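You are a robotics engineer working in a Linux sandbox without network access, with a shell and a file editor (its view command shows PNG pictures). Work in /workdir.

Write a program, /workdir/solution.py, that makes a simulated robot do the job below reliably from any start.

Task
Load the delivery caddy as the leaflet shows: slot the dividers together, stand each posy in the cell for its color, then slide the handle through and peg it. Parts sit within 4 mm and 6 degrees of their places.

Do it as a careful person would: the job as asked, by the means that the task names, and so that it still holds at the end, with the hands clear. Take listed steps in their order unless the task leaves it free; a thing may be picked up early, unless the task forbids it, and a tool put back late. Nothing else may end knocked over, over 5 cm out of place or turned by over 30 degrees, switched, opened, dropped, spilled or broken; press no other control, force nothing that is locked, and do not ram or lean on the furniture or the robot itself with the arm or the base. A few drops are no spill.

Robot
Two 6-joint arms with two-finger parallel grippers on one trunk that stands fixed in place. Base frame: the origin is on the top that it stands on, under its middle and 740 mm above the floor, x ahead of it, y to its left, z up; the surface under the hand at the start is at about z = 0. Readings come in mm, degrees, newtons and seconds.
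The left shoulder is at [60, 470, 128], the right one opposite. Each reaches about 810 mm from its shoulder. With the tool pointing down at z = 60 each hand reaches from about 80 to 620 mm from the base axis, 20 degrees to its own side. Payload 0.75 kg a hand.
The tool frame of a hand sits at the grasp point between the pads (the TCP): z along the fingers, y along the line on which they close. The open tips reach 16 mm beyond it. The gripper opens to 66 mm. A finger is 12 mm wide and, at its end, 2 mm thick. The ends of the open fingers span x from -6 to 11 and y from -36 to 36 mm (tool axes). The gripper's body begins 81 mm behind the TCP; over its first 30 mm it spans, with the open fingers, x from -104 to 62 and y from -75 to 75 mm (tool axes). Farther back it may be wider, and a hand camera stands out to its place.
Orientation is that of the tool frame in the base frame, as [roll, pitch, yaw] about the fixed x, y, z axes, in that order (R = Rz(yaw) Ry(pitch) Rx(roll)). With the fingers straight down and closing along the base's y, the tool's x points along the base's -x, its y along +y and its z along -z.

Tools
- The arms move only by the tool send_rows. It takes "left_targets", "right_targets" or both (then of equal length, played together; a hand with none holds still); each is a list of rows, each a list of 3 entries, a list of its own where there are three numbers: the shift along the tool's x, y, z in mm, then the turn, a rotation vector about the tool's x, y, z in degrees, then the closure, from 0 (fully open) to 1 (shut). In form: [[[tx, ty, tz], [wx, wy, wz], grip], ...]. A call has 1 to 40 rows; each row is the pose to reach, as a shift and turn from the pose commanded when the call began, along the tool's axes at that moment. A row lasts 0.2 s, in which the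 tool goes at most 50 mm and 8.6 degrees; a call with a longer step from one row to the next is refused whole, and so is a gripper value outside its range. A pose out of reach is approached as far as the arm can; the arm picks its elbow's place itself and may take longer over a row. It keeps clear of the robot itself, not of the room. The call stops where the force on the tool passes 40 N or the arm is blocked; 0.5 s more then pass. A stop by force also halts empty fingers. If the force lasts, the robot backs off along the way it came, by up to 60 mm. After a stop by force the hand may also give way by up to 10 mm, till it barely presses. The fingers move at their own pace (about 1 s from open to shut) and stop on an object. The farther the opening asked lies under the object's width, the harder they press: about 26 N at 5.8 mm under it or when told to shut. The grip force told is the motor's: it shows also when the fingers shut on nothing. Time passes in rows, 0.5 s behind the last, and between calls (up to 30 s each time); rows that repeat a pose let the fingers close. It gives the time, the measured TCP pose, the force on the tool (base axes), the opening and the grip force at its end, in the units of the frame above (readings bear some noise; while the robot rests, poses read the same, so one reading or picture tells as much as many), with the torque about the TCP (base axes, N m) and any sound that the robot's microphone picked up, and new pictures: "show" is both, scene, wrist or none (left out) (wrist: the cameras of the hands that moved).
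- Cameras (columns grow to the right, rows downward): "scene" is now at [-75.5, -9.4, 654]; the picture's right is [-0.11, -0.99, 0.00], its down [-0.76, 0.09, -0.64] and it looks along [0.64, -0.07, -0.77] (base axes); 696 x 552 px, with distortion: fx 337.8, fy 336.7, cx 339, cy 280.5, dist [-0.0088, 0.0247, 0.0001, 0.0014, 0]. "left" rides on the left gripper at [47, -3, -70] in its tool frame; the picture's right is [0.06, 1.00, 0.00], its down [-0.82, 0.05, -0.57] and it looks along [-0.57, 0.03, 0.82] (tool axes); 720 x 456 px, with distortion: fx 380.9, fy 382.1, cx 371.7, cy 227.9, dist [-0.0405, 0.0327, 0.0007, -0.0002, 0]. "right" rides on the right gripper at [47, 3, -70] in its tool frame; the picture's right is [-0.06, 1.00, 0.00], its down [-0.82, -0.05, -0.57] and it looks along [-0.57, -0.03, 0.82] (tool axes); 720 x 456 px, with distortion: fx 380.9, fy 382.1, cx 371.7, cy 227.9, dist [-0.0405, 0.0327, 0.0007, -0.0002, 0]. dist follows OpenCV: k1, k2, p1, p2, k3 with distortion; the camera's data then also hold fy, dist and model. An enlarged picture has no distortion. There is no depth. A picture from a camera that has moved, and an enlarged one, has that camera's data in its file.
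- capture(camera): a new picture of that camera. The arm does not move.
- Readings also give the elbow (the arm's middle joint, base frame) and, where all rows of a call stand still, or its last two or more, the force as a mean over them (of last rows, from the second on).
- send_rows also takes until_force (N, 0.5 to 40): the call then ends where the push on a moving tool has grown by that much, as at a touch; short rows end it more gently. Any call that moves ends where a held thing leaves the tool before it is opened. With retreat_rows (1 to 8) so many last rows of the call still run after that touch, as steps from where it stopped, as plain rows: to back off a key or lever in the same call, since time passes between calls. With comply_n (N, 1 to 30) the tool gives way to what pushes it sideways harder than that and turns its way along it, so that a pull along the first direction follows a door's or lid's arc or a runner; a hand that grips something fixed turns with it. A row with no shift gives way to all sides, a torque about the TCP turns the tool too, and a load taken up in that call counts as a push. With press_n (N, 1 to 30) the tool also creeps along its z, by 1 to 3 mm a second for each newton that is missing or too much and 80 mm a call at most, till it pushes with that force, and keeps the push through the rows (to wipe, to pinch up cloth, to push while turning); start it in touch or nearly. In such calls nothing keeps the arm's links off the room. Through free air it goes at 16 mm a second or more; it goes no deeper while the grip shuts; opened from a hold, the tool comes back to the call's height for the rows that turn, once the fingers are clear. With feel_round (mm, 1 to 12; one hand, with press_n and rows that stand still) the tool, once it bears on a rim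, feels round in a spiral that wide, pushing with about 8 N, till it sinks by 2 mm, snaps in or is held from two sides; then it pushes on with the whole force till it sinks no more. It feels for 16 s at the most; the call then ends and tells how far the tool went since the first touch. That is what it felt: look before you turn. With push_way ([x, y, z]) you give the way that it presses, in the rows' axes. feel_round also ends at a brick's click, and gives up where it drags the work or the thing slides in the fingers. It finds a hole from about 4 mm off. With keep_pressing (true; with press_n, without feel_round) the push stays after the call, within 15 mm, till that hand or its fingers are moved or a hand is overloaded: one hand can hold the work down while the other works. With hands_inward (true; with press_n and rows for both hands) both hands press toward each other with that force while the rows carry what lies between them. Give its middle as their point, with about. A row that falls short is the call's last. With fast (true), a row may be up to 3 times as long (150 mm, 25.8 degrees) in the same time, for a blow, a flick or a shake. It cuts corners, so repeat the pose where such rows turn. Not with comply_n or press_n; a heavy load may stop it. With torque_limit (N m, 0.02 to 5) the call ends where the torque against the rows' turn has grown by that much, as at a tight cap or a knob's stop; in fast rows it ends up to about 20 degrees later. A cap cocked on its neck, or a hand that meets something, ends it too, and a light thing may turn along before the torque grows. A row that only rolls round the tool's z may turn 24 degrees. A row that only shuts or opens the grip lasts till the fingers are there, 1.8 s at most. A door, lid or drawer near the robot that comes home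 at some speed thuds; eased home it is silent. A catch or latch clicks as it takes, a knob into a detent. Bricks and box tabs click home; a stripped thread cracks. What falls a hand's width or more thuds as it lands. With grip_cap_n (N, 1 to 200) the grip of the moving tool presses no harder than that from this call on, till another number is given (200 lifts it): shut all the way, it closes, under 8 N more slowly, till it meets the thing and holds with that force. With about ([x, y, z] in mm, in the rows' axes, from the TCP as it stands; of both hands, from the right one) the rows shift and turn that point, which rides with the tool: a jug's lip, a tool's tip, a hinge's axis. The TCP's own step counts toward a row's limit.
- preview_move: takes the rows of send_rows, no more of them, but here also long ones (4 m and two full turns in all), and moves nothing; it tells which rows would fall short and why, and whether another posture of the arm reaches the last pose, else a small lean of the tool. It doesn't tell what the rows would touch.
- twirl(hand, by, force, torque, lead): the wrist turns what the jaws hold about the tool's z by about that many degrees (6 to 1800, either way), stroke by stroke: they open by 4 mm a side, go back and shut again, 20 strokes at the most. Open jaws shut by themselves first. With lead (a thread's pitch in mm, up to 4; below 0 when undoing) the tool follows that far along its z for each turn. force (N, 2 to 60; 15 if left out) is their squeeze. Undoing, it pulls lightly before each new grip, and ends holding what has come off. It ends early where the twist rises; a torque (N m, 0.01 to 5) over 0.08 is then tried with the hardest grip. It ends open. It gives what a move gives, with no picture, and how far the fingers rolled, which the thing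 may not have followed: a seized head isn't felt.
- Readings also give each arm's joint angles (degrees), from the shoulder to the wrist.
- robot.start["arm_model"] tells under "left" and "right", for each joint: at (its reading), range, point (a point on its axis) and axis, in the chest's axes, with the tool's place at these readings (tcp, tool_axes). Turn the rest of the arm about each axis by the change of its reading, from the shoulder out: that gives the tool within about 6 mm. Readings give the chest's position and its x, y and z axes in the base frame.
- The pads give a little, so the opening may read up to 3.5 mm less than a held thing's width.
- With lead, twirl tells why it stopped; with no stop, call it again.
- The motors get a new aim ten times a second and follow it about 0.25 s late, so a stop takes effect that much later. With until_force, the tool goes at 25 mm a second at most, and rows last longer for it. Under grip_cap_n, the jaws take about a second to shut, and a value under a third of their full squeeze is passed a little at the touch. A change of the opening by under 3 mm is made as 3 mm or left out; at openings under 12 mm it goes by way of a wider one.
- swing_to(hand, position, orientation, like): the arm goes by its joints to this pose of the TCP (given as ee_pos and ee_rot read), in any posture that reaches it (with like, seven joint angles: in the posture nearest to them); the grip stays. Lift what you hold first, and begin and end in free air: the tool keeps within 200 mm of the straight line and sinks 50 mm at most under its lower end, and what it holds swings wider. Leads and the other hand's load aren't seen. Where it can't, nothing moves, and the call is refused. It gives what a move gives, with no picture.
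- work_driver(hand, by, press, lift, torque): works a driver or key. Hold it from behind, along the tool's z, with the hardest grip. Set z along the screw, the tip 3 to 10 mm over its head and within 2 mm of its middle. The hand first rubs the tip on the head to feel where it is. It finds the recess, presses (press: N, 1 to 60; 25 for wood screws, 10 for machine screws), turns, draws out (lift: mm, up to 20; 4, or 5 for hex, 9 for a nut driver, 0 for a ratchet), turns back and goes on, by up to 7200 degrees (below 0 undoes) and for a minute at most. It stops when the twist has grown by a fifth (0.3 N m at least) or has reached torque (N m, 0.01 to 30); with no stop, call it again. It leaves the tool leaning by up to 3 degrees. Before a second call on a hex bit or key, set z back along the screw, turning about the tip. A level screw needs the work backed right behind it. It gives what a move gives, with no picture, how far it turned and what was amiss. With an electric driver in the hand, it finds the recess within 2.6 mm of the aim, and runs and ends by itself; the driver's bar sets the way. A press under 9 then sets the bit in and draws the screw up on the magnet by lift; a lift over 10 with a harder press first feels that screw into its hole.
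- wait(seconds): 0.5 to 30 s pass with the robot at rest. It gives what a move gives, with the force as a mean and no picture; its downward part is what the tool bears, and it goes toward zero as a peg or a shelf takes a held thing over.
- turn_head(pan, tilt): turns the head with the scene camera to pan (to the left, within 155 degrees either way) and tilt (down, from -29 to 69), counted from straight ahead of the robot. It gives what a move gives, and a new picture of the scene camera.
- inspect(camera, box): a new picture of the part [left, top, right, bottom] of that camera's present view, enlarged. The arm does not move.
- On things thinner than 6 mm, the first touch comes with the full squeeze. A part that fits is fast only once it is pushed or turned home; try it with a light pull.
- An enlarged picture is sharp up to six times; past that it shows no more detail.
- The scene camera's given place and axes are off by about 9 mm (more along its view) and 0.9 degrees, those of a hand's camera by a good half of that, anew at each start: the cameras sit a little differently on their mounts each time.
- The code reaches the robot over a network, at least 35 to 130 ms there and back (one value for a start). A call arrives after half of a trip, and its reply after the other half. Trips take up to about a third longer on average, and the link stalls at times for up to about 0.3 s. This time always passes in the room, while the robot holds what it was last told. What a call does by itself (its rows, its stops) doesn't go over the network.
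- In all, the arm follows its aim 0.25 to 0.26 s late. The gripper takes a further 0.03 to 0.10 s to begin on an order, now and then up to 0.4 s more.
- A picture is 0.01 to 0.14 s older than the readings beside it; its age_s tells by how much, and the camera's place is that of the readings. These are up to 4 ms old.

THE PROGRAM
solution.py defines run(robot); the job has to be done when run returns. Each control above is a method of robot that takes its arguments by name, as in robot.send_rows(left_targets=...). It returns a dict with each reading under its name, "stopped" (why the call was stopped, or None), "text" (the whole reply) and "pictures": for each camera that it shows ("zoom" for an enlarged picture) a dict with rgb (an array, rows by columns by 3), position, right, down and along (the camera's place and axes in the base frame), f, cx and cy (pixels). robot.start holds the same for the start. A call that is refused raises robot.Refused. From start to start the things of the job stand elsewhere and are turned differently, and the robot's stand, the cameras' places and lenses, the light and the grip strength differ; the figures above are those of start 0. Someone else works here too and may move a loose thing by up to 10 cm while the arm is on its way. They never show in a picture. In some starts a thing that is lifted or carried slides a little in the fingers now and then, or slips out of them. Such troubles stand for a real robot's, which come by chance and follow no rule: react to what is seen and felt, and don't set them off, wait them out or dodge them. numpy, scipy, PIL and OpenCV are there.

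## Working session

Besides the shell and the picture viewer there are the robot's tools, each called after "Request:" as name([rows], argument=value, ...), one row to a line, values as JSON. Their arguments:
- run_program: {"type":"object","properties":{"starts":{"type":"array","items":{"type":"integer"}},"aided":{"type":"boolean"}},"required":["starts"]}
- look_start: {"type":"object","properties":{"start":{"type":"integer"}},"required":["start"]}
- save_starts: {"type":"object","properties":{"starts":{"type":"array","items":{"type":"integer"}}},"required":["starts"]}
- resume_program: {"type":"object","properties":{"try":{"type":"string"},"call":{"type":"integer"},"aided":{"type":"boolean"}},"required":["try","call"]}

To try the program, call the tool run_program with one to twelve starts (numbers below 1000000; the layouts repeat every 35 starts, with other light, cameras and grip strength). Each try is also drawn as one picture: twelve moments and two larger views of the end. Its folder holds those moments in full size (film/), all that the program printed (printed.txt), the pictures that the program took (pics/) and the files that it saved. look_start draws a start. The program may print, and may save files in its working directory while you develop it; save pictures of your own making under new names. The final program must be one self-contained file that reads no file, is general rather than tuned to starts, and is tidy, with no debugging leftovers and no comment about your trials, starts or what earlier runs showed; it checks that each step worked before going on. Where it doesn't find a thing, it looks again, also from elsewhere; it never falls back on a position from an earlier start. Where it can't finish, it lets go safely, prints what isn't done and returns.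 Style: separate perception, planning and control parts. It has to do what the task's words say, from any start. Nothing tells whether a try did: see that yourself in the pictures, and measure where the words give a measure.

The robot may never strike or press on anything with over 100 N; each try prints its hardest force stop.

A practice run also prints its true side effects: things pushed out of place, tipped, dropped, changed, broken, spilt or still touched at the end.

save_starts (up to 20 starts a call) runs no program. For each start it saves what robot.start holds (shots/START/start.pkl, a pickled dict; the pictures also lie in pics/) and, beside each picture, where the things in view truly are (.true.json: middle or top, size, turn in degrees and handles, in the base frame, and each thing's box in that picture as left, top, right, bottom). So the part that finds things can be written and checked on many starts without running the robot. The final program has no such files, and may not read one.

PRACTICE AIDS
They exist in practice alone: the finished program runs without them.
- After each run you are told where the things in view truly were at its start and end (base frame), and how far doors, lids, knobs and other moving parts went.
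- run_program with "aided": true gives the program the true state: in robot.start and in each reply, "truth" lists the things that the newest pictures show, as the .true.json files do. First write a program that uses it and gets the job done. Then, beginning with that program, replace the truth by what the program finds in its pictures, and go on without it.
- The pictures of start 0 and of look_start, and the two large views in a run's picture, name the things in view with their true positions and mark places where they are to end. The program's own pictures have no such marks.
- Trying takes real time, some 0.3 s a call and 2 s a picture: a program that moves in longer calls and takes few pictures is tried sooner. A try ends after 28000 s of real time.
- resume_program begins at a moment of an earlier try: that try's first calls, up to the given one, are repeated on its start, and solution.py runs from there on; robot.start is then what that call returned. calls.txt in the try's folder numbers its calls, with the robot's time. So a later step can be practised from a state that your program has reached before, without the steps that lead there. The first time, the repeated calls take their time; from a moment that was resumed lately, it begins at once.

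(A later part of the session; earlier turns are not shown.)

```bash
cd /workdir/dev && cat src/f_detect.py src/f_scene.py
```

```text
# ======================================================================================
# Perception: the table, and what stands on it
# ======================================================================================
TONES = np.array([[1 / 3, 1 / 3, 1 / 3], [1, -1, 0], [0, 1, -1]], np.float32).T


def tints(view):
    """Brightness, red over green and green over blue (logarithms) against the bare table's,
    which is taken to change smoothly from place to place."""
    tones = view.log @ TONES
    size = view.size * 640 // view.size[0]
    small = cv2.GaussianBlur(cv2.resize(tones, size, interpolation=cv2.INTER_AREA), (0, 0), 1.0)
    pixels = (np.stack(np.meshgrid(*map(np.arange, size)), -1) + 0.5) * view.size / size - 0.5
    x, y = np.clip((view.on_level(pixels, 0)[:, :2] - (330, 0)) / (400, 700), -1, 1).T
    change = norm(np.hypot(cv2.Sobel(small, -1, 1, 0), cv2.Sobel(small, -1, 0, 1)) / (0.36, 0.09, 0.11), axis=2)
    smooth = (change < 1) & (np.maximum(abs(x), abs(y)) < 1).reshape(change.shape) & (view.at(view.blind, pixels) == 0)
    smooth = cv2.morphologyEx(smooth.astype(np.uint8), cv2.MORPH_OPEN, np.ones((3, 3)))
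    _, labels, stats, _ = cv2.connectedComponentsWithStats(smooth, connectivity=4)
    if len(stats) < 2:
        return np.zeros_like(tones)
    terms, sample = np.polynomial.legendre.legvander2d(x, y, (2, 4)), np.flatnonzero(smooth)[::5]
    a, b = terms[sample], small.reshape(-1, 3)[sample]
    weight = 1.0 * (labels.ravel()[sample] == 1 + stats[1:, 4].argmax())
    stiffness = np.diag([0] + [0.001] * 4 + [0.004] * 10)
    for slack in (2, 1.5, 1, 1, 1):
        table = np.linalg.solve(a.T @ (a * weight[:, None]) + stiffness * weight.sum(), a.T @ (b * weight[:, None]))
        weight = 1 / (1 + (((b - a @ table) / (0.2, 0.03, 0.04) / slack) ** 2).sum(1)) ** 2
    return tones - cv2.resize((terms @ table).reshape(small.shape).astype(np.float32), view.size)


class Clutter:
    """The room that things other than the kit may take up: as much as their outlines allow."""

    LOW, CELLS, STEP = np.array([-100.0, -800.0, 5.0]), (100, 160, 40), 10.0
    TALLEST = 300.0

    def __init__(self, view, things):
        tint = tints(view)
        bare = (norm(tint[..., 1:] / (0.06, 0.08), axis=2) < 1) & (np.abs(tint[..., 0] + 0.2) < 0.45)
        per_mm = view.focal[0] / 750
        known = view.blind.copy()
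        for thing in things:
            for piece in thing.shape.pieces:
                view.cover(apply(thing.pose, piece), 6 * per_mm, known)
        strange = (~bare & (known == 0)).astype(np.uint8)
        for operation, width in ((cv2.MORPH_OPEN, 7), (cv2.MORPH_CLOSE, 24)):
            strange = cv2.morphologyEx(strange, operation, np.ones((int(width * per_mm) + 1,) * 2))
        points = self.LOW + self.STEP * np.moveaxis(np.indices(self.CELLS), 0, -1)
        pixels = view.project(points)
        possible = ((pixels[..., :1, :] > 0) & (pixels[..., :1, :] < view.size)).all(-1)
        possible = possible & (points[..., 0] > 0) & (points[..., 2] < self.TALLEST)
        seen, hidden = (np.cumprod(possible & (view.at(mask, pixels) > 0), axis=2).sum(2).astype(np.uint8)
                        for mask in (strange, strange | known))
        self.heights = np.minimum(hidden, cv2.dilate(seen, np.ones((3, 11))))
        solid = np.arange(self.CELLS[2]) < self.heights[..., None]
        solid[-1] = True
        self.field = self.STEP * np.where(solid, 0.5 - distance_transform_edt(solid), distance_transform_edt(~solid) - 0.5)

    def distance(self, points):
        return map_coordinates(self.field, np.moveaxis((points - self.LOW) / self.STEP, -1, 0), order=1, mode="nearest")


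# ======================================================================================
# Perception: keeping the picture of the scene up to date
# ======================================================================================
class Astray(Setback):
    """A thing is not where it was last seen."""


class Scene:
    """What is known about the things on the table."""

    def __init__(self, rig):
        self.rig, self.things, self.caddy, self.clutter = rig, [], None, None

    def loose(self, kind, colour=None):
        return [t for t in self.things if t.kind == kind and t.colour == colour and t.seat is None]

    def others(self, thing):
        return [t for t in self.things if t is not thing]

    def move_caddy(self, pose):
        self.caddy.pose = pose
        for thing in self.things:
            if thing.seat is not None:
                thing.pose = pose @ thing.seat

    def find(self, views, thing, spread, pivot=None, quality=0.6):
        """Fits the thing near where it should be, and if that fails, farther around."""
        fits = []
        for scale in (1, 3):
            fits.append(locate(views, thing.shape, thing.pose, np.multiply(spread, scale), self.others(thing), pivot))
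            if fits[-1].good(quality + 0.15):
                break
        fit = max(fits, key=lambda f: f.quality * (f.count > 0))
        if not fit.good(quality):
            raise Astray(f"the {thing} is not where it was expected")
        return fit

    def check_before_grasp(self, arm, thing):
        """Measures a resting thing anew, from the hand that is about to take it."""
        corners = apply(thing.pose, thing.shape.corners)
        views = [self.rig.look(arm.hand, corners), self.rig.look("scene", corners, 60)]
        thing.pose = self.find(views, thing, (3, 3, 0.6, 0, 0, {"posy": 0, "peg": 5}.get(thing.kind, 1))).pose

    def caddy_views(self, thing, cameras):
        """Pictures of the caddy and the thing. The caddy is found anew, and each camera set by it."""
        corners = np.vstack([apply(t.pose, t.shape.corners) for t in (self.caddy, thing)])
        views = [self.rig.look(camera, corners) for camera in cameras]
        self.move_caddy(self.find(views[:1], self.caddy, (2.5, 2.5, 0, 0, 0, 0.8), quality=0.5).pose)
        for view in views[1:]:
            fit = camera_from_caddy(view, self.caddy, (1, 1, 1, 0.3, 0.3, 0.3), self.others(self.caddy))
            if fit.good(0.6, 80):
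                view.pose = fit.pose
        return views

    def check_in_hand(self, arm):
        """Measures anew how the thing sits in the fingers, against the caddy."""
        thing = arm.held
        views = self.caddy_views(thing, ("scene",) + HANDS)
        thing.pose = self.find(views, thing, (2, 1.5, 2, 1.5, 3, 1), arm.pose @ shift(PAD_X, 0, 9), 0.5).pose
        arm.hold = inv(arm.pose) @ thing.pose

    def check_in_caddy(self, thing):
        views = self.caddy_views(thing, ("scene",) + HANDS)
        thing.pose = self.find(views, thing, (1.5, 1.5, 1.5, 1, 1, 1), quality=0.5).pose
        return inv(self.caddy.pose) @ thing.pose
```

```bash
cd /workdir/dev && cat src/g_plan.py
```

```text
# ======================================================================================
# Planning: how each part can be held and how it goes in
# ======================================================================================
STANDOFF = 55.0                 # how far behind a grasp the open hand stops to look

Grips = namedtuple("Grips", "poses widths prices symmetries force")
Stage = namedtuple("Stage", "pose look tolerance")
Pick = namedtuple("Pick", "arm grip width")
Insert = namedtuple("Insert", "arm stages")
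Lay = namedtuple("Lay", "arm pose")
HandOver = namedtuple("HandOver", "arm pose pick")


def grip(point, lean, overhang, roll=0.0):
    """The tool's pose in a thing's frame, the fingertips reaching past the point by the overhang."""
    return shift(point) @ turn(X * roll) @ pointing(0, lean) @ shift(-PAD_X, 0, overhang - 16)


def grips_from(entries, symmetries, force):
    return Grips(*(np.array(column) for column in zip(*entries)), symmetries, force)


def divider_grips(places):
    upright = [(grip((x, 0, 34), lean, 8), 4, abs(x) / 100 + (lean / 60) ** 2)
               for x in places for lean in range(-30, 61, 15)]
    flat = [(grip((x, 0, 22), lean, 0.5, roll), DIVIDER_HEIGHT, 3 + abs(x) / 100 + abs(lean) / 20)
            for x in places for lean in (0, 20) for roll in (90, -90)]
    return grips_from(upright + flat, rotations(2, [0, 180]), 200)


GRIPS = {
    "long divider": divider_grips((-84, -42, -21, 21, 42, 84)),
    "short divider": divider_grips((-36, -24, 24, 36)),
    "posy": grips_from([(grip((0, 0, 68), lean, 8), 28, price) for lean, price in
                        ((0, 1.0), (45, 0), (55, 0), (65, 0.1), (80, 0.3))], rotations(2, range(0, 360, 10)), 20),
    "bar": grips_from([(grip((x, 0, 0), lean, 5), 18, (lean / 60) ** 2) for x in (153, -153) for lean in range(-30, 46, 15)],
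                      np.array([turn(180 * axis) for axis in (0 * X, X, Y, Z)]), 200),
    "peg": grips_from([(grip((0, 0, 11), side * lean, 4), 16, 0.2 * (side < 0)) for lean in range(45, 91, 15) for side in (1, -1)],
                      rotations(2, range(0, 360, 15)), 20),
}


def ways_in(kind, seat):
    """The alternative ways to a seat: stages of a thing's pose in the caddy's frame."""
    def stage(*offset, look=False, tolerance=None, spin=(0, 0, 0)):
        return Stage(seat @ shift(offset) @ turn(spin), look, tolerance)

    if kind == "long divider":      # lowered askew past the posts, then swung in above the ribs
        return [[stage(0, 0, 72, spin=Z * skew, look=True), stage(0, 0, 51, spin=Z * skew * 0.7, tolerance=1.2),
                 stage(0, 0, 51, look=True, tolerance=1.4), stage(0, 0, 36), stage(0, 0, 18), stage(0, 0, 0)]
                for skew in (20, -20)]
    if kind == "short divider":     # one corner dips in and feels for its wall, then the other follows
        return [[stage(3 * s, 0, 66, spin=Y * -4 * s, look=True), stage(3 * s, 0, 56, spin=Y * -4 * s, tolerance=1.2),
                 stage(3 * s, 0, 47, spin=Y * -4 * s), stage(-1.7 * s, 0, 47, spin=Y * -4 * s),
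                 stage(-1.7 * s, 0, 39), stage(0, 0, 28), stage(0, 0, 14), stage(0, 0, 0)] for s in (1, -1)]
    if kind == "posy":
        return [[stage(0, 0, 72, look=True), stage(0, 0, 52, tolerance=1.3), stage(0, 0, 36), stage(0, 0, 0)]]
    if kind == "bar":
        return [[stage(s * 326, 0, 0, look=True), stage(s * 309, 0, 0, tolerance=1.6), stage(s * 292, 0, 0),
                 stage(s * 272, 0, 0), stage(s * 200, 0, 0), stage(s * 130, 0, 0), stage(s * 60, 0, 0, look=True),
                 stage(s * 47, 0, 0, tolerance=1.8), stage(s * 30, 0, 0), stage(s * 10, 0, 0, look=True), stage(0, 0, 0)]
                for s in (1, -1)]
    return [[stage(np.sign(seat[0, 3]) * 6, 0, 46, look=True), stage(0, 0, 31, tolerance=1.1), stage(0, 0, 17), stage(0, 0, 0)]]


# ======================================================================================
# Planning: postures, clearance, routes and the next move
# ======================================================================================
def strain(q):
    """How awkward postures are: 0 for easy ones, infinite where the arm must not go."""
    least, low = np.array([[-70, -70, 27, -160, 12, -165], [-40, -25, 50, -100, 30, -135]])
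    high, most = np.array([[110, 55, 138, 100, 100, 135], [140, 66, 155, 160, 112, 165]])
    beyond = np.maximum((low - q) / (low - least), (q - high) / (most - high)).clip(0, None)
    return np.where((beyond <= 1).all(-1), 2 * (beyond ** 2).sum(-1), np.inf)


def hand_balls(opening):
    """Centres, for each opening given, and radii of the balls that stand for a hand."""
    balls = np.vstack([FINGERS[1].balls, FINGERS[-1].balls, HAND_BODY.balls])
    sides = np.repeat([0.5, -0.5, 0], [len(FINGERS[1].balls)] * 2 + [len(HAND_BODY.balls)])
    return balls[:, :3] + np.multiply.outer(opening, np.outer(sides, Y)), balls[:, 3]


def clearance(centres, radii, obstacles, enough=25.0):
    """The least gap between each set of balls and the obstacles, counted up to what is enough."""
    radii = np.broadcast_to(radii, centres.shape[:-1])
    gaps, reach = np.full(radii.shape, enough), radii[..., None] + enough
    low, high = (centres - reach).reshape(-1, 3).min(0), (centres + reach).reshape(-1, 3).max(0)
    for thing in obstacles:
        shape = thing.shape
        box = apply(thing.pose, cuboid(*np.c_[shape.low, shape.high].ravel()))
        if (box.max(0) > low).all() and (box.min(0) < high).all():
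            local = (centres - thing.position) @ thing.pose[:3, :3]
            near = ((local > shape.low - reach) & (local < shape.high + reach)).all(-1)
            gaps[near] = np.minimum(gaps[near], shape.distance(local[near]) - radii[near])
    return gaps.min(-1)


class Planner:
    """Chooses arms, grips and routes in the scene as it was last seen."""

    DETOUR = 3.0                # the price of setting a thing down or handing it over on the way
    ROOM = np.array([18.0, 20.0, 140.0])    # kept in transit from things, from clutter and from the table

    def __init__(self, rig, scene):
        self.rig, self.scene, self.random = rig, scene, np.random.default_rng(0)

    def obstacles(self, but=None):
        return self.rig.fixtures() + [thing for thing in self.scene.things if thing is not but]

    def gaps(self, arm, q, opening, obstacles, load=None):
        """Gaps of the arm at these joints to the obstacles, to unknown clutter and to the table."""
        centres, radii = hand_balls(opening)
        if load:
            centres = np.vstack([centres, apply(arm.hold, load.shape.balls[:, :3])])
            radii = np.r_[radii, load.shape.balls[:, 3]]
        _, fore, tool = (arm.model.base @ link for link in arm.model.chain(q + arm.model.errors[:6]))
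        centres = np.concatenate([apply(tool, centres), apply(fore, FOREARM_BODY.balls[:, :3])], axis=-2)
        radii = np.r_[radii, FOREARM_BODY.balls[:, 3]]
        return np.stack([clearance(centres, radii, obstacles), (self.scene.clutter.distance(centres) - radii).min(-1),
                         (centres[..., 2] - radii).min(-1)], -1)

    def price(self, arm, paths, opening, obstacles):
        """The price of leading the hand through each of the paths of tool poses."""
        q = arm.model.joints(paths)
        price = strain(q).max(-1)
        fit = np.isfinite(price) & (np.ptp(q, axis=-2).max(-1) < 100)
        price[~fit] = np.inf
        if fit.any():
            opening = np.broadcast_to(opening, fit.shape)[fit][:, None]
            things, clutter, table = self.gaps(arm, q[fit], opening, obstacles).min(1).T
            crowding = 4 * np.exp(-things.clip(0, None) / 3) + (10 - clutter).clip(0, None) / 8
            price[fit] += np.where((things > 0.5) & (table > -1), crowding, np.inf)
        return price

    def grip_prices(self, arm, thing, poses, grips, widths):
        """For each symmetry and grip, the price of taking the thing through the poses, with the
        open hand coming or going at the last one."""
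        carried = np.array(poses) @ (GRIPS[thing.kind].symmetries[:, None] @ grips)[:, :, None]
        backed = carried[:, :, -1:] @ np.array([shift(-f * STANDOFF * Z) for f in (0.33, 0.66, 1)])
        paths = np.concatenate([carried, backed], axis=2)
        return self.price(arm, paths, open_for(widths), self.obstacles(but=thing)) + 8 * np.abs(carried[:, :, -1, 2, 1])

    def rest_prices(self, arm, thing, pose, grips, widths):
        return self.grip_prices(arm, thing, [shift(45 * Z) @ pose, pose], grips, widths)

    def way_prices(self, arm, thing, ways, grips, widths):
        return np.array([self.grip_prices(arm, thing, [self.scene.caddy.pose @ way[i].pose for i in (0, len(way) // 2, -1)],
                                          grips, widths) for way in ways])

    def free_spots(self, thing):
        """Poses in which the thing can rest on bare table between the arms, well spread."""
        rest = {"posy": np.eye(4), "peg": shift(8 * Z) @ turn(90 * Y), "bar": shift(9 * Z)}[thing.kind]
        yaws = [0] if thing.kind == "posy" else range(0, 360, 45)
        places = np.array(list(itertools.product(range(100, 480, 15), range(-240, 241, 15))))
        poses = np.array([[flat_pose(x, y, yaw) @ rest for yaw in yaws] for x, y in places])
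        centres, radii = apply(poses, thing.shape.balls[:, :3]), thing.shape.balls[:, 3]
        room = np.minimum(clearance(centres, radii, self.obstacles(but=thing), 40.0),
                          (self.scene.clutter.distance(centres) - radii).min(-1))
        merit, chosen = room.max(1) - 0.1 * np.abs(places[:, 1]) - 0.05 * np.abs(places[:, 0] - 180), []
        for i in np.argsort(-merit):
            if len(chosen) < (10 if thing.kind == "posy" else 4) and all(norm(places[i] - places[j]) > 70 for j in chosen):
                chosen.append(i)
        return poses[chosen][room[chosen] > 12]

    def next_move(self, thing, ways):
        """The price of bringing the thing to the end of one of the ways, and the first move of that."""
        grips, arms = GRIPS[thing.kind], list(self.rig.arms.values())
        holder = next((arm for arm in arms if arm.held is thing), None)
        if holder:
            poses, widths, picks = inv(holder.hold)[None], np.array([holder.opening]), {holder: np.zeros((1, 1))}
        else:
            poses, widths = grips.poses, grips.widths
            picks = {arm: self.rest_prices(arm, thing, thing.pose, poses, widths) + grips.prices for arm in arms}
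        starts = {arm: prices.min(0) for arm, prices in picks.items() if np.isfinite(prices).any()}
        options = [(np.inf, None, None)]
        for arm, start in starts.items():
            price, (w, s, g) = cheapest(start + self.way_prices(arm, thing, ways, poses, widths))
            options.append((price, g, Insert(arm, [stage._replace(pose=stage.pose @ grips.symmetries[s]) for stage in ways[w]])))
        if starts and min(option[0] for option in options) > min(s.min() for s in starts.values()) + self.DETOUR:
            ends = {arm: self.way_prices(arm, thing, ways, grips.poses, grips.widths).min((0, 1)) + grips.prices for arm in arms}
            detours = self.hand_overs if "divider" in thing.kind else self.stopovers
            options += detours(thing, starts, poses, widths, ends)
        price, g, move = min(options, key=lambda option: option[0])
        if move and not holder:
            move = Pick(move.arm, grips.symmetries[picks[move.arm][:, g].argmin()] @ poses[g], widths[g])
        return price, move

    def stopovers(self, thing, starts, poses, widths, ends):
        """Options of setting the thing down where it can be taken anew."""
        grips = GRIPS[thing.kind]
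        for spot in self.free_spots(thing):
            onward = min([20.0] + [(self.rest_prices(arm, thing, spot, grips.poses, grips.widths) + end).min()
                                   for arm, end in ends.items() if np.isfinite(end).any()])
            for arm, start in starts.items():
                price, (s, g) = cheapest(start + self.rest_prices(arm, thing, spot, poses, widths))
                yield price + onward + self.DETOUR, g, Lay(arm, spot @ grips.symmetries[s])

    def hand_overs(self, thing, starts, poses, widths, ends):
        """Options of passing the thing to the other hand, high above the table."""
        grips = GRIPS[thing.kind]
        for (giver, start), yaw, roll in itertools.product(starts.items(), range(0, 180, 30), (0, 60, -60)):
            taker, station = self.rig.other(giver), flat_pose(240, 0, yaw, 260) @ turn(X * roll)
            given = self.grip_prices(giver, thing, [station], poses, widths) + start
            taken = self.grip_prices(taker, thing, [station], grips.poses, grips.widths) + np.minimum(ends[taker], 20 + grips.prices)
            totals = given[:, :, None, None] + taken
            for index in np.argsort(totals, axis=None)[:min(150, np.isfinite(totals).sum())]:
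                s, g, t, h = np.unravel_index(index, totals.shape)
                first, second = grips.symmetries[s] @ poses[g], grips.symmetries[t] @ grips.poses[h]
                centres, radii = hand_balls(open_for(grips.widths[h]))
                if clearance(apply(second, centres), radii, hand_parts(first, open_for(widths[g]))) > 12:
                    pick = Pick(taker, inv(grips.symmetries[s]) @ second, grips.widths[h])
                    yield totals[s, g, t, h] + self.DETOUR, g, HandOver(giver, station @ grips.symmetries[s], pick)
                    break

    def viewpoints(self, arm, target, distances, yaws=(-180, 180), leans=(-20, 45), spins=(-150, 150)):
        """Postures, well clear of everything, in which the hand's camera sees the target past the fingers."""
        sight = unit([-0.33, 0, 0.94])
        yaw, lean, spin, distance = np.random.default_rng(0).uniform(*zip(yaws, leans, spins, distances), (1000, 4)).T
        poses = pointing(yaw, lean) @ np.array([turn(sight * angle) for angle in spin])
        poses[:, :3, 3] = target - np.einsum("nij,nj->ni", poses[:, :3, :3], arm.model.camera[:3, 3] + np.outer(distance, sight))
        q = arm.model.joints(poses)
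        q = q[strain(q) < 0.5]
        return q[(self.gaps(arm, q, FULL_OPENING, self.obstacles()) >= (25, 30, 200)).all(1)] if len(q) else q

    def lookout(self, arm):
        """A posture on the arm's own side from which its camera sees the caddy."""
        target = self.scene.caddy.position.round(-1) + 80 * Z
        q = self.viewpoints(arm, target, (430, 540), np.sort(np.multiply((-45, -100), arm.model.side)), (25, 42), (0, 0))
        if not len(q):
            return arm.model.joints(arm.model.parked)
        aside = (arm.model.tool(q)[:, :3, 3] - target) * (1, arm.model.side, 1)
        return q[np.argmin(strain(q) + norm(aside - (-150, 310, 220), axis=1) / 100)]

    def leg(self, arm, a, b):
        """Joint readings from a to b, a posy in the hand staying as upright as at the ends."""
        fractions = np.linspace(0, 1, int(np.abs((b - a) * [1, 1, 1, 0.5, 0.5, 0.5]).max() / 1.2) + 3)
        q = a + np.outer(fractions, b - a)
        if arm.held and arm.held.kind == "posy":
            poses = arm.model.tool(q)
            up = (poses @ arm.hold)[:, :3, 2]
            wanted = unit(up[0] + np.outer(fractions, up[-1] - up[0]))
            swing = unit(np.cross(up, wanted)) * np.arccos((up * wanted).sum(1).clip(-1, 1))[:, None]
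            poses[:, :3, :3] = Rotation.from_rotvec(swing).as_matrix() @ poses[:, :3, :3]
            q = arm.model.joints(poses)
        return q

    def route(self, arm, goal):
        """Legs from where the arm is to the goal's joint readings, by a lazily checked roadmap."""
        ends = np.array([arm.q, goal])
        if np.isnan(ends).any():
            raise Setback(f"a pose is out of the {arm.hand} arm's reach")
        obstacles = self.obstacles(but=arm.held) + self.rig.other(arm).parts()
        opening = max(arm.opening, FULL_OPENING * (1 - arm.closure))
        end_gaps, end_places = self.gaps(arm, ends, opening, obstacles, arm.held), arm.model.tool(ends)[:, :3, 3]

        def clear(q, care):
            if np.isnan(q).any() or np.abs(np.diff(q, axis=0)).max() > 12 or q[:, 4].max() > 115 or q[:, 4].min() < 8:
                return False
            away = norm(arm.model.tool(q)[:, None, :3, 3] - end_places, axis=2)[..., None]
            needed = np.minimum((end_gaps - 2 + away * [0.08, 0.1, 0.6] * care).min(1), self.ROOM * care)
            return (self.gaps(arm, q, opening, obstacles, arm.held) >= needed).all()

        along = arm.model.tool(np.nan_to_num(self.leg(arm, *ends)))
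        anchors = along[np.linspace(0, len(along) - 1, 5).astype(int)]
        for care, scattered in ((1.0, 30), (0.7, 100), (0.4, 200)):
            lifts = [shift(0, 0, z) @ pose for pose in anchors for z in (40, 80, 130, 190)]
            lifts += [shift(self.random.uniform((-150, -120, 20), (80, 120, 240))) @ anchors[i % 5] for i in range(scattered)]
            nodes = arm.model.joints(np.array(lifts))
            nodes = nodes[np.isfinite(strain(nodes))]
            nodes = np.vstack([ends] + [q for q in nodes if clear(np.array([q, q]), care)])
            lengths = norm((nodes[:, None] - nodes) * [1, 1, 1, 0.5, 0.5, 0.4], axis=2) + 12
            for _ in range(400):
                reached, before = dijkstra(lengths, indices=0, return_predecessors=True)
                if np.isinf(reached[1]):
                    break
                hops, node = [], 1
                while node:
                    hops, node = [(before[node], node)] + hops, before[node]
                legs = [self.leg(arm, nodes[i], nodes[j]) for i, j in hops]
                blocked = next((hop for hop, q in zip(hops, legs) if not clear(q, care)), None)
                if blocked is None:
                    return legs
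                lengths[blocked] = lengths[blocked[::-1]] = np.inf
        raise Setback(f"there is no clear route for the {arm.hand} arm")


def open_for(width):
    """The opening with which the fingers come to a grip of that width, and leave it."""
    return np.minimum(1.25 * width + 16, FULL_OPENING)


def cheapest(prices):
    return prices.min(), np.unravel_index(prices.argmin(), prices.shape)
```

```bash
cd /workdir/dev && cat src/h_control.py src/i_job.py
```

```text
# ======================================================================================
# Control
# ======================================================================================
class Stopped(Setback):
    """The robot ended a call early."""


class Arm:
    """Drives one arm along joint paths, allowing for the friction and the sag of its joints."""

    ROW_SHIFT, ROW_TURN, ROWS = 49.0, 8.5, 40

    def __init__(self, rig, hand):
        self.rig, self.hand = rig, hand
        self.command = self.read_pose()
        self.model = ArmModel(hand, inv(self.command) @ told_pose(rig.robot.start["pictures"][hand]))
        self.calibration = Calibration(self.model)
        self.closure = 0.0
        self.load = np.zeros(6)         # lasting part of the command's offset, per joint
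        self.wander = np.zeros(6)       # passing part
        self.held, self.hold = None, None   # the thing in the fingers and its pose in the tool's frame
        self.in_step = False            # whether self.command is known to be the robot's own

    def read_pose(self):
        pose = shift(self.rig.readings[self.hand + "_ee_pos"])
        pose[:3, :3] = Rotation.from_euler("xyz", self.rig.readings[self.hand + "_ee_rot"], degrees=True).as_matrix()
        return pose

    @property
    def q(self):
        coarse = np.delete(self.rig.readings[self.hand + "_joint angles"], 2)
        fine = self.model.solve(self.read_pose())
        return 0.7 * fine + 0.3 * coarse if np.all(np.abs(fine - coarse) < 1) else coarse

    @property
    def pose(self):
        return self.model.tool(self.q)

    @property
    def opening(self):
        return self.rig.readings[self.hand + "_opening"]

    def parts(self):
        return self.model.parts(self.q, self.opening)

    def send(self, commands, **options):
        """Plays commanded poses as rows, dividing steps that are too long for one."""
        poses = []
        for before, after in zip([self.command] + list(commands), commands):
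            step = twist_of(inv(before) @ after)
            n = int(max(norm(step[:3]) / self.ROW_SHIFT, norm(step[3:]) / self.ROW_TURN)) + 1
            poses += list(between(before, after, np.arange(1, n + 1) / n))
        for first in range(0, len(poses), self.ROWS):
            part = np.array(poses[first:first + self.ROWS])
            rows = [[t[:3].tolist(), t[3:].tolist(), self.closure] for t in twist_of(inv(self.command) @ part).round(4)]
            reply = self.rig.call("send_rows", **{self.hand + "_targets": rows}, **options)
            self.command = part[-1]
            if reply["stopped"] or "out of reach" in reply["text"]:
                self.command, self.in_step = self.model.chain(self.q + self.model.friction(self.q)[0])[2], False
                raise Stopped(f"the {self.hand} arm stopped: {reply['stopped'] or 'out of reach'}")

    def resynchronise(self):
        """Gives the arm an absolute command where it is; only in free air."""
        self.command = self.model.chain(self.q + self.model.friction(self.q)[0])[2]
        self.rig.call("swing_to", hand=self.hand, position=self.command[:3, 3].tolist(),
                      orientation=Rotation.from_matrix(self.command[:3, :3]).as_euler("xyz", degrees=True).tolist(),
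                      like=list(self.rig.readings[self.hand + "_joint angles"]))
        self.in_step = True

    def follow(self, path, rest=0, learn=True):
        """Moves through joint readings, one a row. Each joint is commanded at the edge of its
        friction band on the side that it goes to; what is left over at the end is learnt."""
        start, path = self.q, np.atleast_2d(path)
        if np.isnan(path).any():
            raise Setback(f"a pose is out of the {self.hand} arm's reach")
        way = np.clip(np.diff(np.vstack([start, path]), axis=0) / 0.04, -1, 1)
        middle, half = self.model.friction(path)
        wander = np.outer(0.88 ** np.arange(1, len(path) + 1), self.wander)
        commands = list(self.model.chain(path + middle + way * half + self.load + wander)[2])
        self.wander = wander[-1]
        self.send(commands + commands[-1:] * rest)
        if learn:
            short = np.clip(path[-1] - self.q, -1.5, 1.5)
            self.wander = self.wander + 0.7 * short
            self.load = np.clip(self.load + 0.08 * short, -0.6, 0.6)

    def travel(self, legs):
        """Goes along the legs of a route, easing into and out of each."""
        rows = []
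        for leg in legs:
            tools = self.model.tool(leg)
            steps = twist_of(inv(tools[:-1]) @ tools[1:])
            pace = np.maximum(norm(steps[:, :3], axis=1) / 38, norm(steps[:, 3:], axis=1) / 7.5) * (1.3 if self.held else 1)
            done = np.r_[0, np.cumsum(pace + 1e-9)]
            speed = np.convolve(np.ones(int(done[-1]) + 1), (0.25, 0.4, 0.25, 0.08, 0.02))
            rows += list(np.array([np.interp(np.cumsum(speed) / speed.sum() * done[-1], done, q) for q in leg.T]).T)
        self.follow(rows)

    def glide(self, pose, step=12.0, spin=5.0, rest=0, learn=True):
        """Moves the tool straight to the pose."""
        gap = twist_of(inv(self.pose) @ pose)
        n = int(max(norm(gap[:3]) / step, norm(gap[3:]) / spin)) + 1
        self.follow(self.model.joints(between(self.pose, pose, np.arange(1, n + 1) / n)), rest, learn)

    def settle(self, pose, tolerance, points=((0, 0, 0),), axes=np.eye(4), tries=10):
        """Corrects till the points of the tool's frame are within the tolerance (along the given
        axes) of where the pose has them. Tells whether they are."""
        for attempt in range(tries + 1):
            off = (apply(self.pose, points) - apply(pose, points)) @ axes[:3, :3]
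            if np.all(np.abs(off) <= tolerance) and norm(turn_of(inv(self.pose) @ pose)) < 1.2:
                return True
            if attempt < tries:
                self.glide(pose)
        return False

    def rest(self):
        self.send([self.command])

    def open_on_the_way(self, opening):
        self.closure = float(np.clip(1 - opening / FULL_OPENING, 0, 1))

    def set_opening(self, opening, **options):
        self.open_on_the_way(opening)
        self.send([self.command] * 2, **options)


class Rig:
    """The robot: its latest readings, its arms and its cameras."""

    def __init__(self, robot):
        self.robot, self.readings = robot, robot.start
        self.arms = {hand: Arm(self, hand) for hand in HANDS}
        self.scene_mount = np.eye(4)
        self.lenses = {name: View(p, told_pose(p)) for name, p in robot.start["pictures"].items()}

    def call(self, name, **arguments):
        reply = getattr(self.robot, name)(**arguments)
        if "left_ee_pos" in reply:
            self.readings = reply
            for arm in self.arms.values():
                if arm.held:
                    arm.held.pose = arm.pose @ arm.hold
        return reply

    def other(self, arm):
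        return next(a for a in self.arms.values() if a is not arm)

    def place_view(self, camera, view):
        """Gives the view its true pose and marks what the robot hides in it."""
        if camera == "scene":
            view.pose = view.told @ self.scene_mount
        else:
            model = self.arms[camera].model
            view.pose = model.tool(model.joints_of_picture(view.told)) @ model.camera
        return view

    def fixtures(self):
        return [Thing("pole", np.eye(4), shape=CAMERA_POLE)] + [arm.model.foot() for arm in self.arms.values()]

    def mask_robot(self, view):
        for part in self.fixtures() + [p for arm in self.arms.values() for p in arm.parts()]:
            distance = max(norm(part.position - view.eye), 60)
            for piece in part.shape.pieces:
                view.cover(apply(part.pose, piece), (1.5 if distance < 150 else 3) * view.focal[0] / distance, view.blind)
        return view

    def look(self, camera, points=None, border=12.0):
        """A picture from the camera; with points, enlarged to them and a border (mm) round them."""
        lens = self.lenses[camera]
        lens.pose = lens.told @ self.scene_mount if camera == "scene" else self.arms[camera].pose @ self.arms[camera].model.camera
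        picture = None
        if points is not None and lens.depth(points).min() > 20:
            pixels, rim = lens.project(points), border * lens.focal[0] / lens.depth(points).mean()
            low, high = np.clip(pixels.min(0) - rim, 0, lens.size), np.clip(pixels.max(0) + rim, 0, lens.size)
            part = max(((high - low) / lens.size).max(), 1 / 6 if camera == "scene" else 1 / 3)
            if part < 0.85:
                low = np.clip((low + high - part * lens.size) / 2, 0, (1 - part) * lens.size)
                box = np.rint(np.r_[low, low + part * lens.size]).astype(int).tolist()
                picture = self.call("inspect", camera=camera, box=box)["pictures"]["zoom"]
        if picture is None:
            picture = self.call("capture", camera=camera)["pictures"][camera]
        return self.mask_robot(self.place_view(camera, View(picture, None)))

    def panorama(self, columns=3, rows=2):
        """One sharp view of the whole working area, joined from enlarged pictures."""
        lens = self.lenses["scene"]
        lens.pose = lens.told
        area = lens.project([(x, y, z) for x, reach, z in ((-40, 380, 0), (130, 600, 0), (700, 600, 200)) for y in (reach, -reach)])
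        low, high = np.clip(area.min(0), 0, lens.size), np.clip(area.max(0), 0, lens.size)
        tile = lens.size * ((high - low) / (columns, rows) / lens.size).max() * 1.06
        corners = itertools.product(np.linspace(low[0], high[0] - tile[0], columns), np.linspace(low[1], high[1] - tile[1], rows))
        pictures = [self.call("inspect", camera="scene", box=np.rint(np.r_[c, c + tile]).astype(int).tolist())["pictures"]["zoom"]
                    for c in corners]
        f = 900.0
        cx, cy = (lens.centre - low - 4) * f / lens.focal
        rgb = np.zeros((*((high - low - 8) * f / lens.focal).astype(int)[::-1], 3), np.uint8)
        for p in pictures:
            k = f / p["f"]
            warp = np.array([[k, 0, cx - 0.5 - k * (p["cx"] - 0.5)], [0, k, cy - 0.5 - k * (p["cy"] - 0.5)]])
            cv2.warpAffine(np.asarray(p["rgb"]), warp, rgb.shape[1::-1], rgb, cv2.INTER_CUBIC, cv2.BORDER_TRANSPARENT)
        return self.mask_robot(self.place_view("scene", View({**pictures[0], "rgb": rgb, "f": f, "cx": cx, "cy": cy}, None)))

    def aim_head(self, pan, tilt):
        picture = self.call("turn_head", pan=pan, tilt=tilt)["pictures"]["scene"]
        self.lenses["scene"] = View(picture, told_pose(picture))


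# ======================================================================================
# The job
# ======================================================================================
BACK_ROW = ("yellow", "pink", "white", "purple")        # from left to right, as on the leaflet
FRONT_ROW = ("pink", "white", "purple", "yellow")

Step = namedtuple("Step", "name kind colour seat")
STEPS = (
    [Step("the long divider", "long divider", None, shift(0, 0, FLOOR))]
    + [Step(f"the {name} short divider", "short divider", None, flat_pose(x, 0, 90, FLOOR))
       for name, x in (("right", PITCH), ("middle", 0), ("left", -PITCH))]
    + [Step(f"the {colours[i]} posy of the {name} row", "posy", colours[i], shift((i - 1.5) * PITCH, y, FLOOR))
       for name, colours, y in (("back", BACK_ROW, ROW), ("front", FRONT_ROW, -ROW)) for i in (0, 1, 3, 2)]
    + [Step("the handle", "bar", None, shift(0, 0, HANDLE_HEIGHT))]
    + [Step(f"the {name} peg", "peg", None, shift(x, 0, HANDLE_HEIGHT + 8.3))
       for name, x in (("left", -PEG_HOLE), ("right", PEG_HOLE))])


class Job:
    """Works through the steps, checking each, and looks again when one goes wrong."""

    def __init__(self, robot):
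        self.rig = Rig(robot)
        self.arms = list(self.rig.arms.values())
        self.scene = Scene(self.rig)
        self.planner = Planner(self.rig, self.scene)
        self.lookouts = {}

    def travel(self, arm, goal):
        if norm(arm.q - goal) < 2 and norm(arm.pose[:3, 3] - arm.model.tool(goal)[:3, 3]) < 6:
            return
        if not arm.in_step:
            arm.resynchronise()
        arm.travel(self.planner.route(arm, goal))

    def stand_by(self, arm):
        """Takes the arm to its own side, from where its camera watches the caddy."""
        self.travel(arm, self.planner.lookout(arm))

    def calibrate(self, arm):
        """Looks at the caddy from the postures that tell most about the arm's errors."""
        calibration, caddy = arm.calibration, self.scene.caddy
        postures = self.planner.viewpoints(arm, caddy.position + 50 * Z, (240, 400))
        for _ in range(14):
            doubts = calibration.doubt(postures)
            best = np.argmax(np.log1p((doubts / calibration.MODEL_NOISE) ** 2).sum(1) - norm(postures - arm.q, axis=1) / 400)
            self.travel(arm, postures[best])
            arm.rest()
            view = self.rig.look(arm.hand)
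            spread = np.clip(1.5 * doubts[best], (2, 2, 2, 0.6, 0.6, 0.6), (9, 9, 9, 3, 3, 3))
            fit = camera_from_caddy(view, caddy, spread, self.scene.others(caddy))
            if fit.good(0.7, 250):
                calibration.add(view, fit)
            if len(calibration.sightings) >= 7:
                return
            postures = np.delete(postures, best, axis=0)
        raise Astray(f"the {arm.hand} hand's camera does not find the caddy")

    def pick(self, thing, arm, grip, width):
        arm.open_on_the_way(open_for(width))
        self.travel(arm, arm.model.joints(thing.pose @ grip @ shift(-STANDOFF * Z)))
        self.scene.check_before_grasp(arm, thing)
        arm.glide(thing.pose @ grip @ shift(-0.6 * STANDOFF * Z))
        arm.settle(thing.pose @ grip, 1.2, tries=5)
        arm.set_opening(0, grip_cap_n=GRIPS[thing.kind].force)
        if not max(0.8, width - 4.5) < arm.opening < width + 6:
            raise Astray(f"the fingers missed the {thing}")
        arm.held, arm.hold = thing, inv(arm.pose) @ thing.pose
        arm.hold = shift(-apply(arm.hold @ grip, (PAD_X, 0, 9))[1] * Y) @ arm.hold

    def release(self, arm):
        arm.held = None
        arm.set_opening(open_for(arm.opening + 1))
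        arm.glide(arm.pose @ shift(-STANDOFF * Z))

    def lay(self, arm, pose):
        self.travel(arm, arm.model.joints(shift(30 * Z) @ pose @ inv(arm.hold)))
        self.scene.check_in_hand(arm)
        arm.glide(shift(8 * Z) @ pose @ inv(arm.hold))
        arm.glide(shift(-0.5 * Z) @ pose @ inv(arm.hold), step=4, learn=False)
        self.release(arm)

    def hand_over(self, arm, pose, pick):
        thing = arm.held
        self.travel(arm, arm.model.joints(pose @ inv(arm.hold)))
        self.scene.check_in_hand(arm)
        self.pick(thing, *pick)
        self.release(arm)

    def insert(self, arm, stages):
        thing, caddy = arm.held, self.scene.caddy

        def aim(stage):
            return caddy.pose @ stage.pose @ inv(arm.hold)

        self.travel(arm, arm.model.joints(aim(stages[0])))
        for n, stage in enumerate(stages):
            if n:
                arm.glide(aim(stage), learn=bool(stage.tolerance))
            if stage.look:
                self.scene.check_in_hand(arm)
                arm.glide(aim(stage))
            if stage.tolerance:
                arm.settle(aim(stage), stage.tolerance, apply(arm.hold, thing.shape.corners))
            self.note(arm, n, stage)
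        self.scene.check_in_hand(arm)
        self.note(arm, "end", stage)
        self.release(arm)
        thing.seat = self.scene.check_in_caddy(thing)

    def do(self, step):
        ways = ways_in(step.kind, step.seat)
        for _ in range(12):
            held = [arm.held for arm in self.arms if arm.held]
            plans = [(*self.planner.next_move(thing, ways), thing) for thing in held or self.scene.loose(step.kind, step.colour)]
            _, move, thing = min(plans, key=lambda plan: plan[0])
            if move is None:
                raise Setback(f"no way was found to bring the {thing} to its place")
            self.stand_by(self.rig.other(move.arm))
            if isinstance(move, Pick):
                self.pick(thing, *move)
                move.arm.glide(shift(45 * Z) @ move.arm.pose)
            elif isinstance(move, Lay):
                self.lay(*move)
            elif isinstance(move, HandOver):
                self.hand_over(*move)
            else:
                return self.insert(*move)
```

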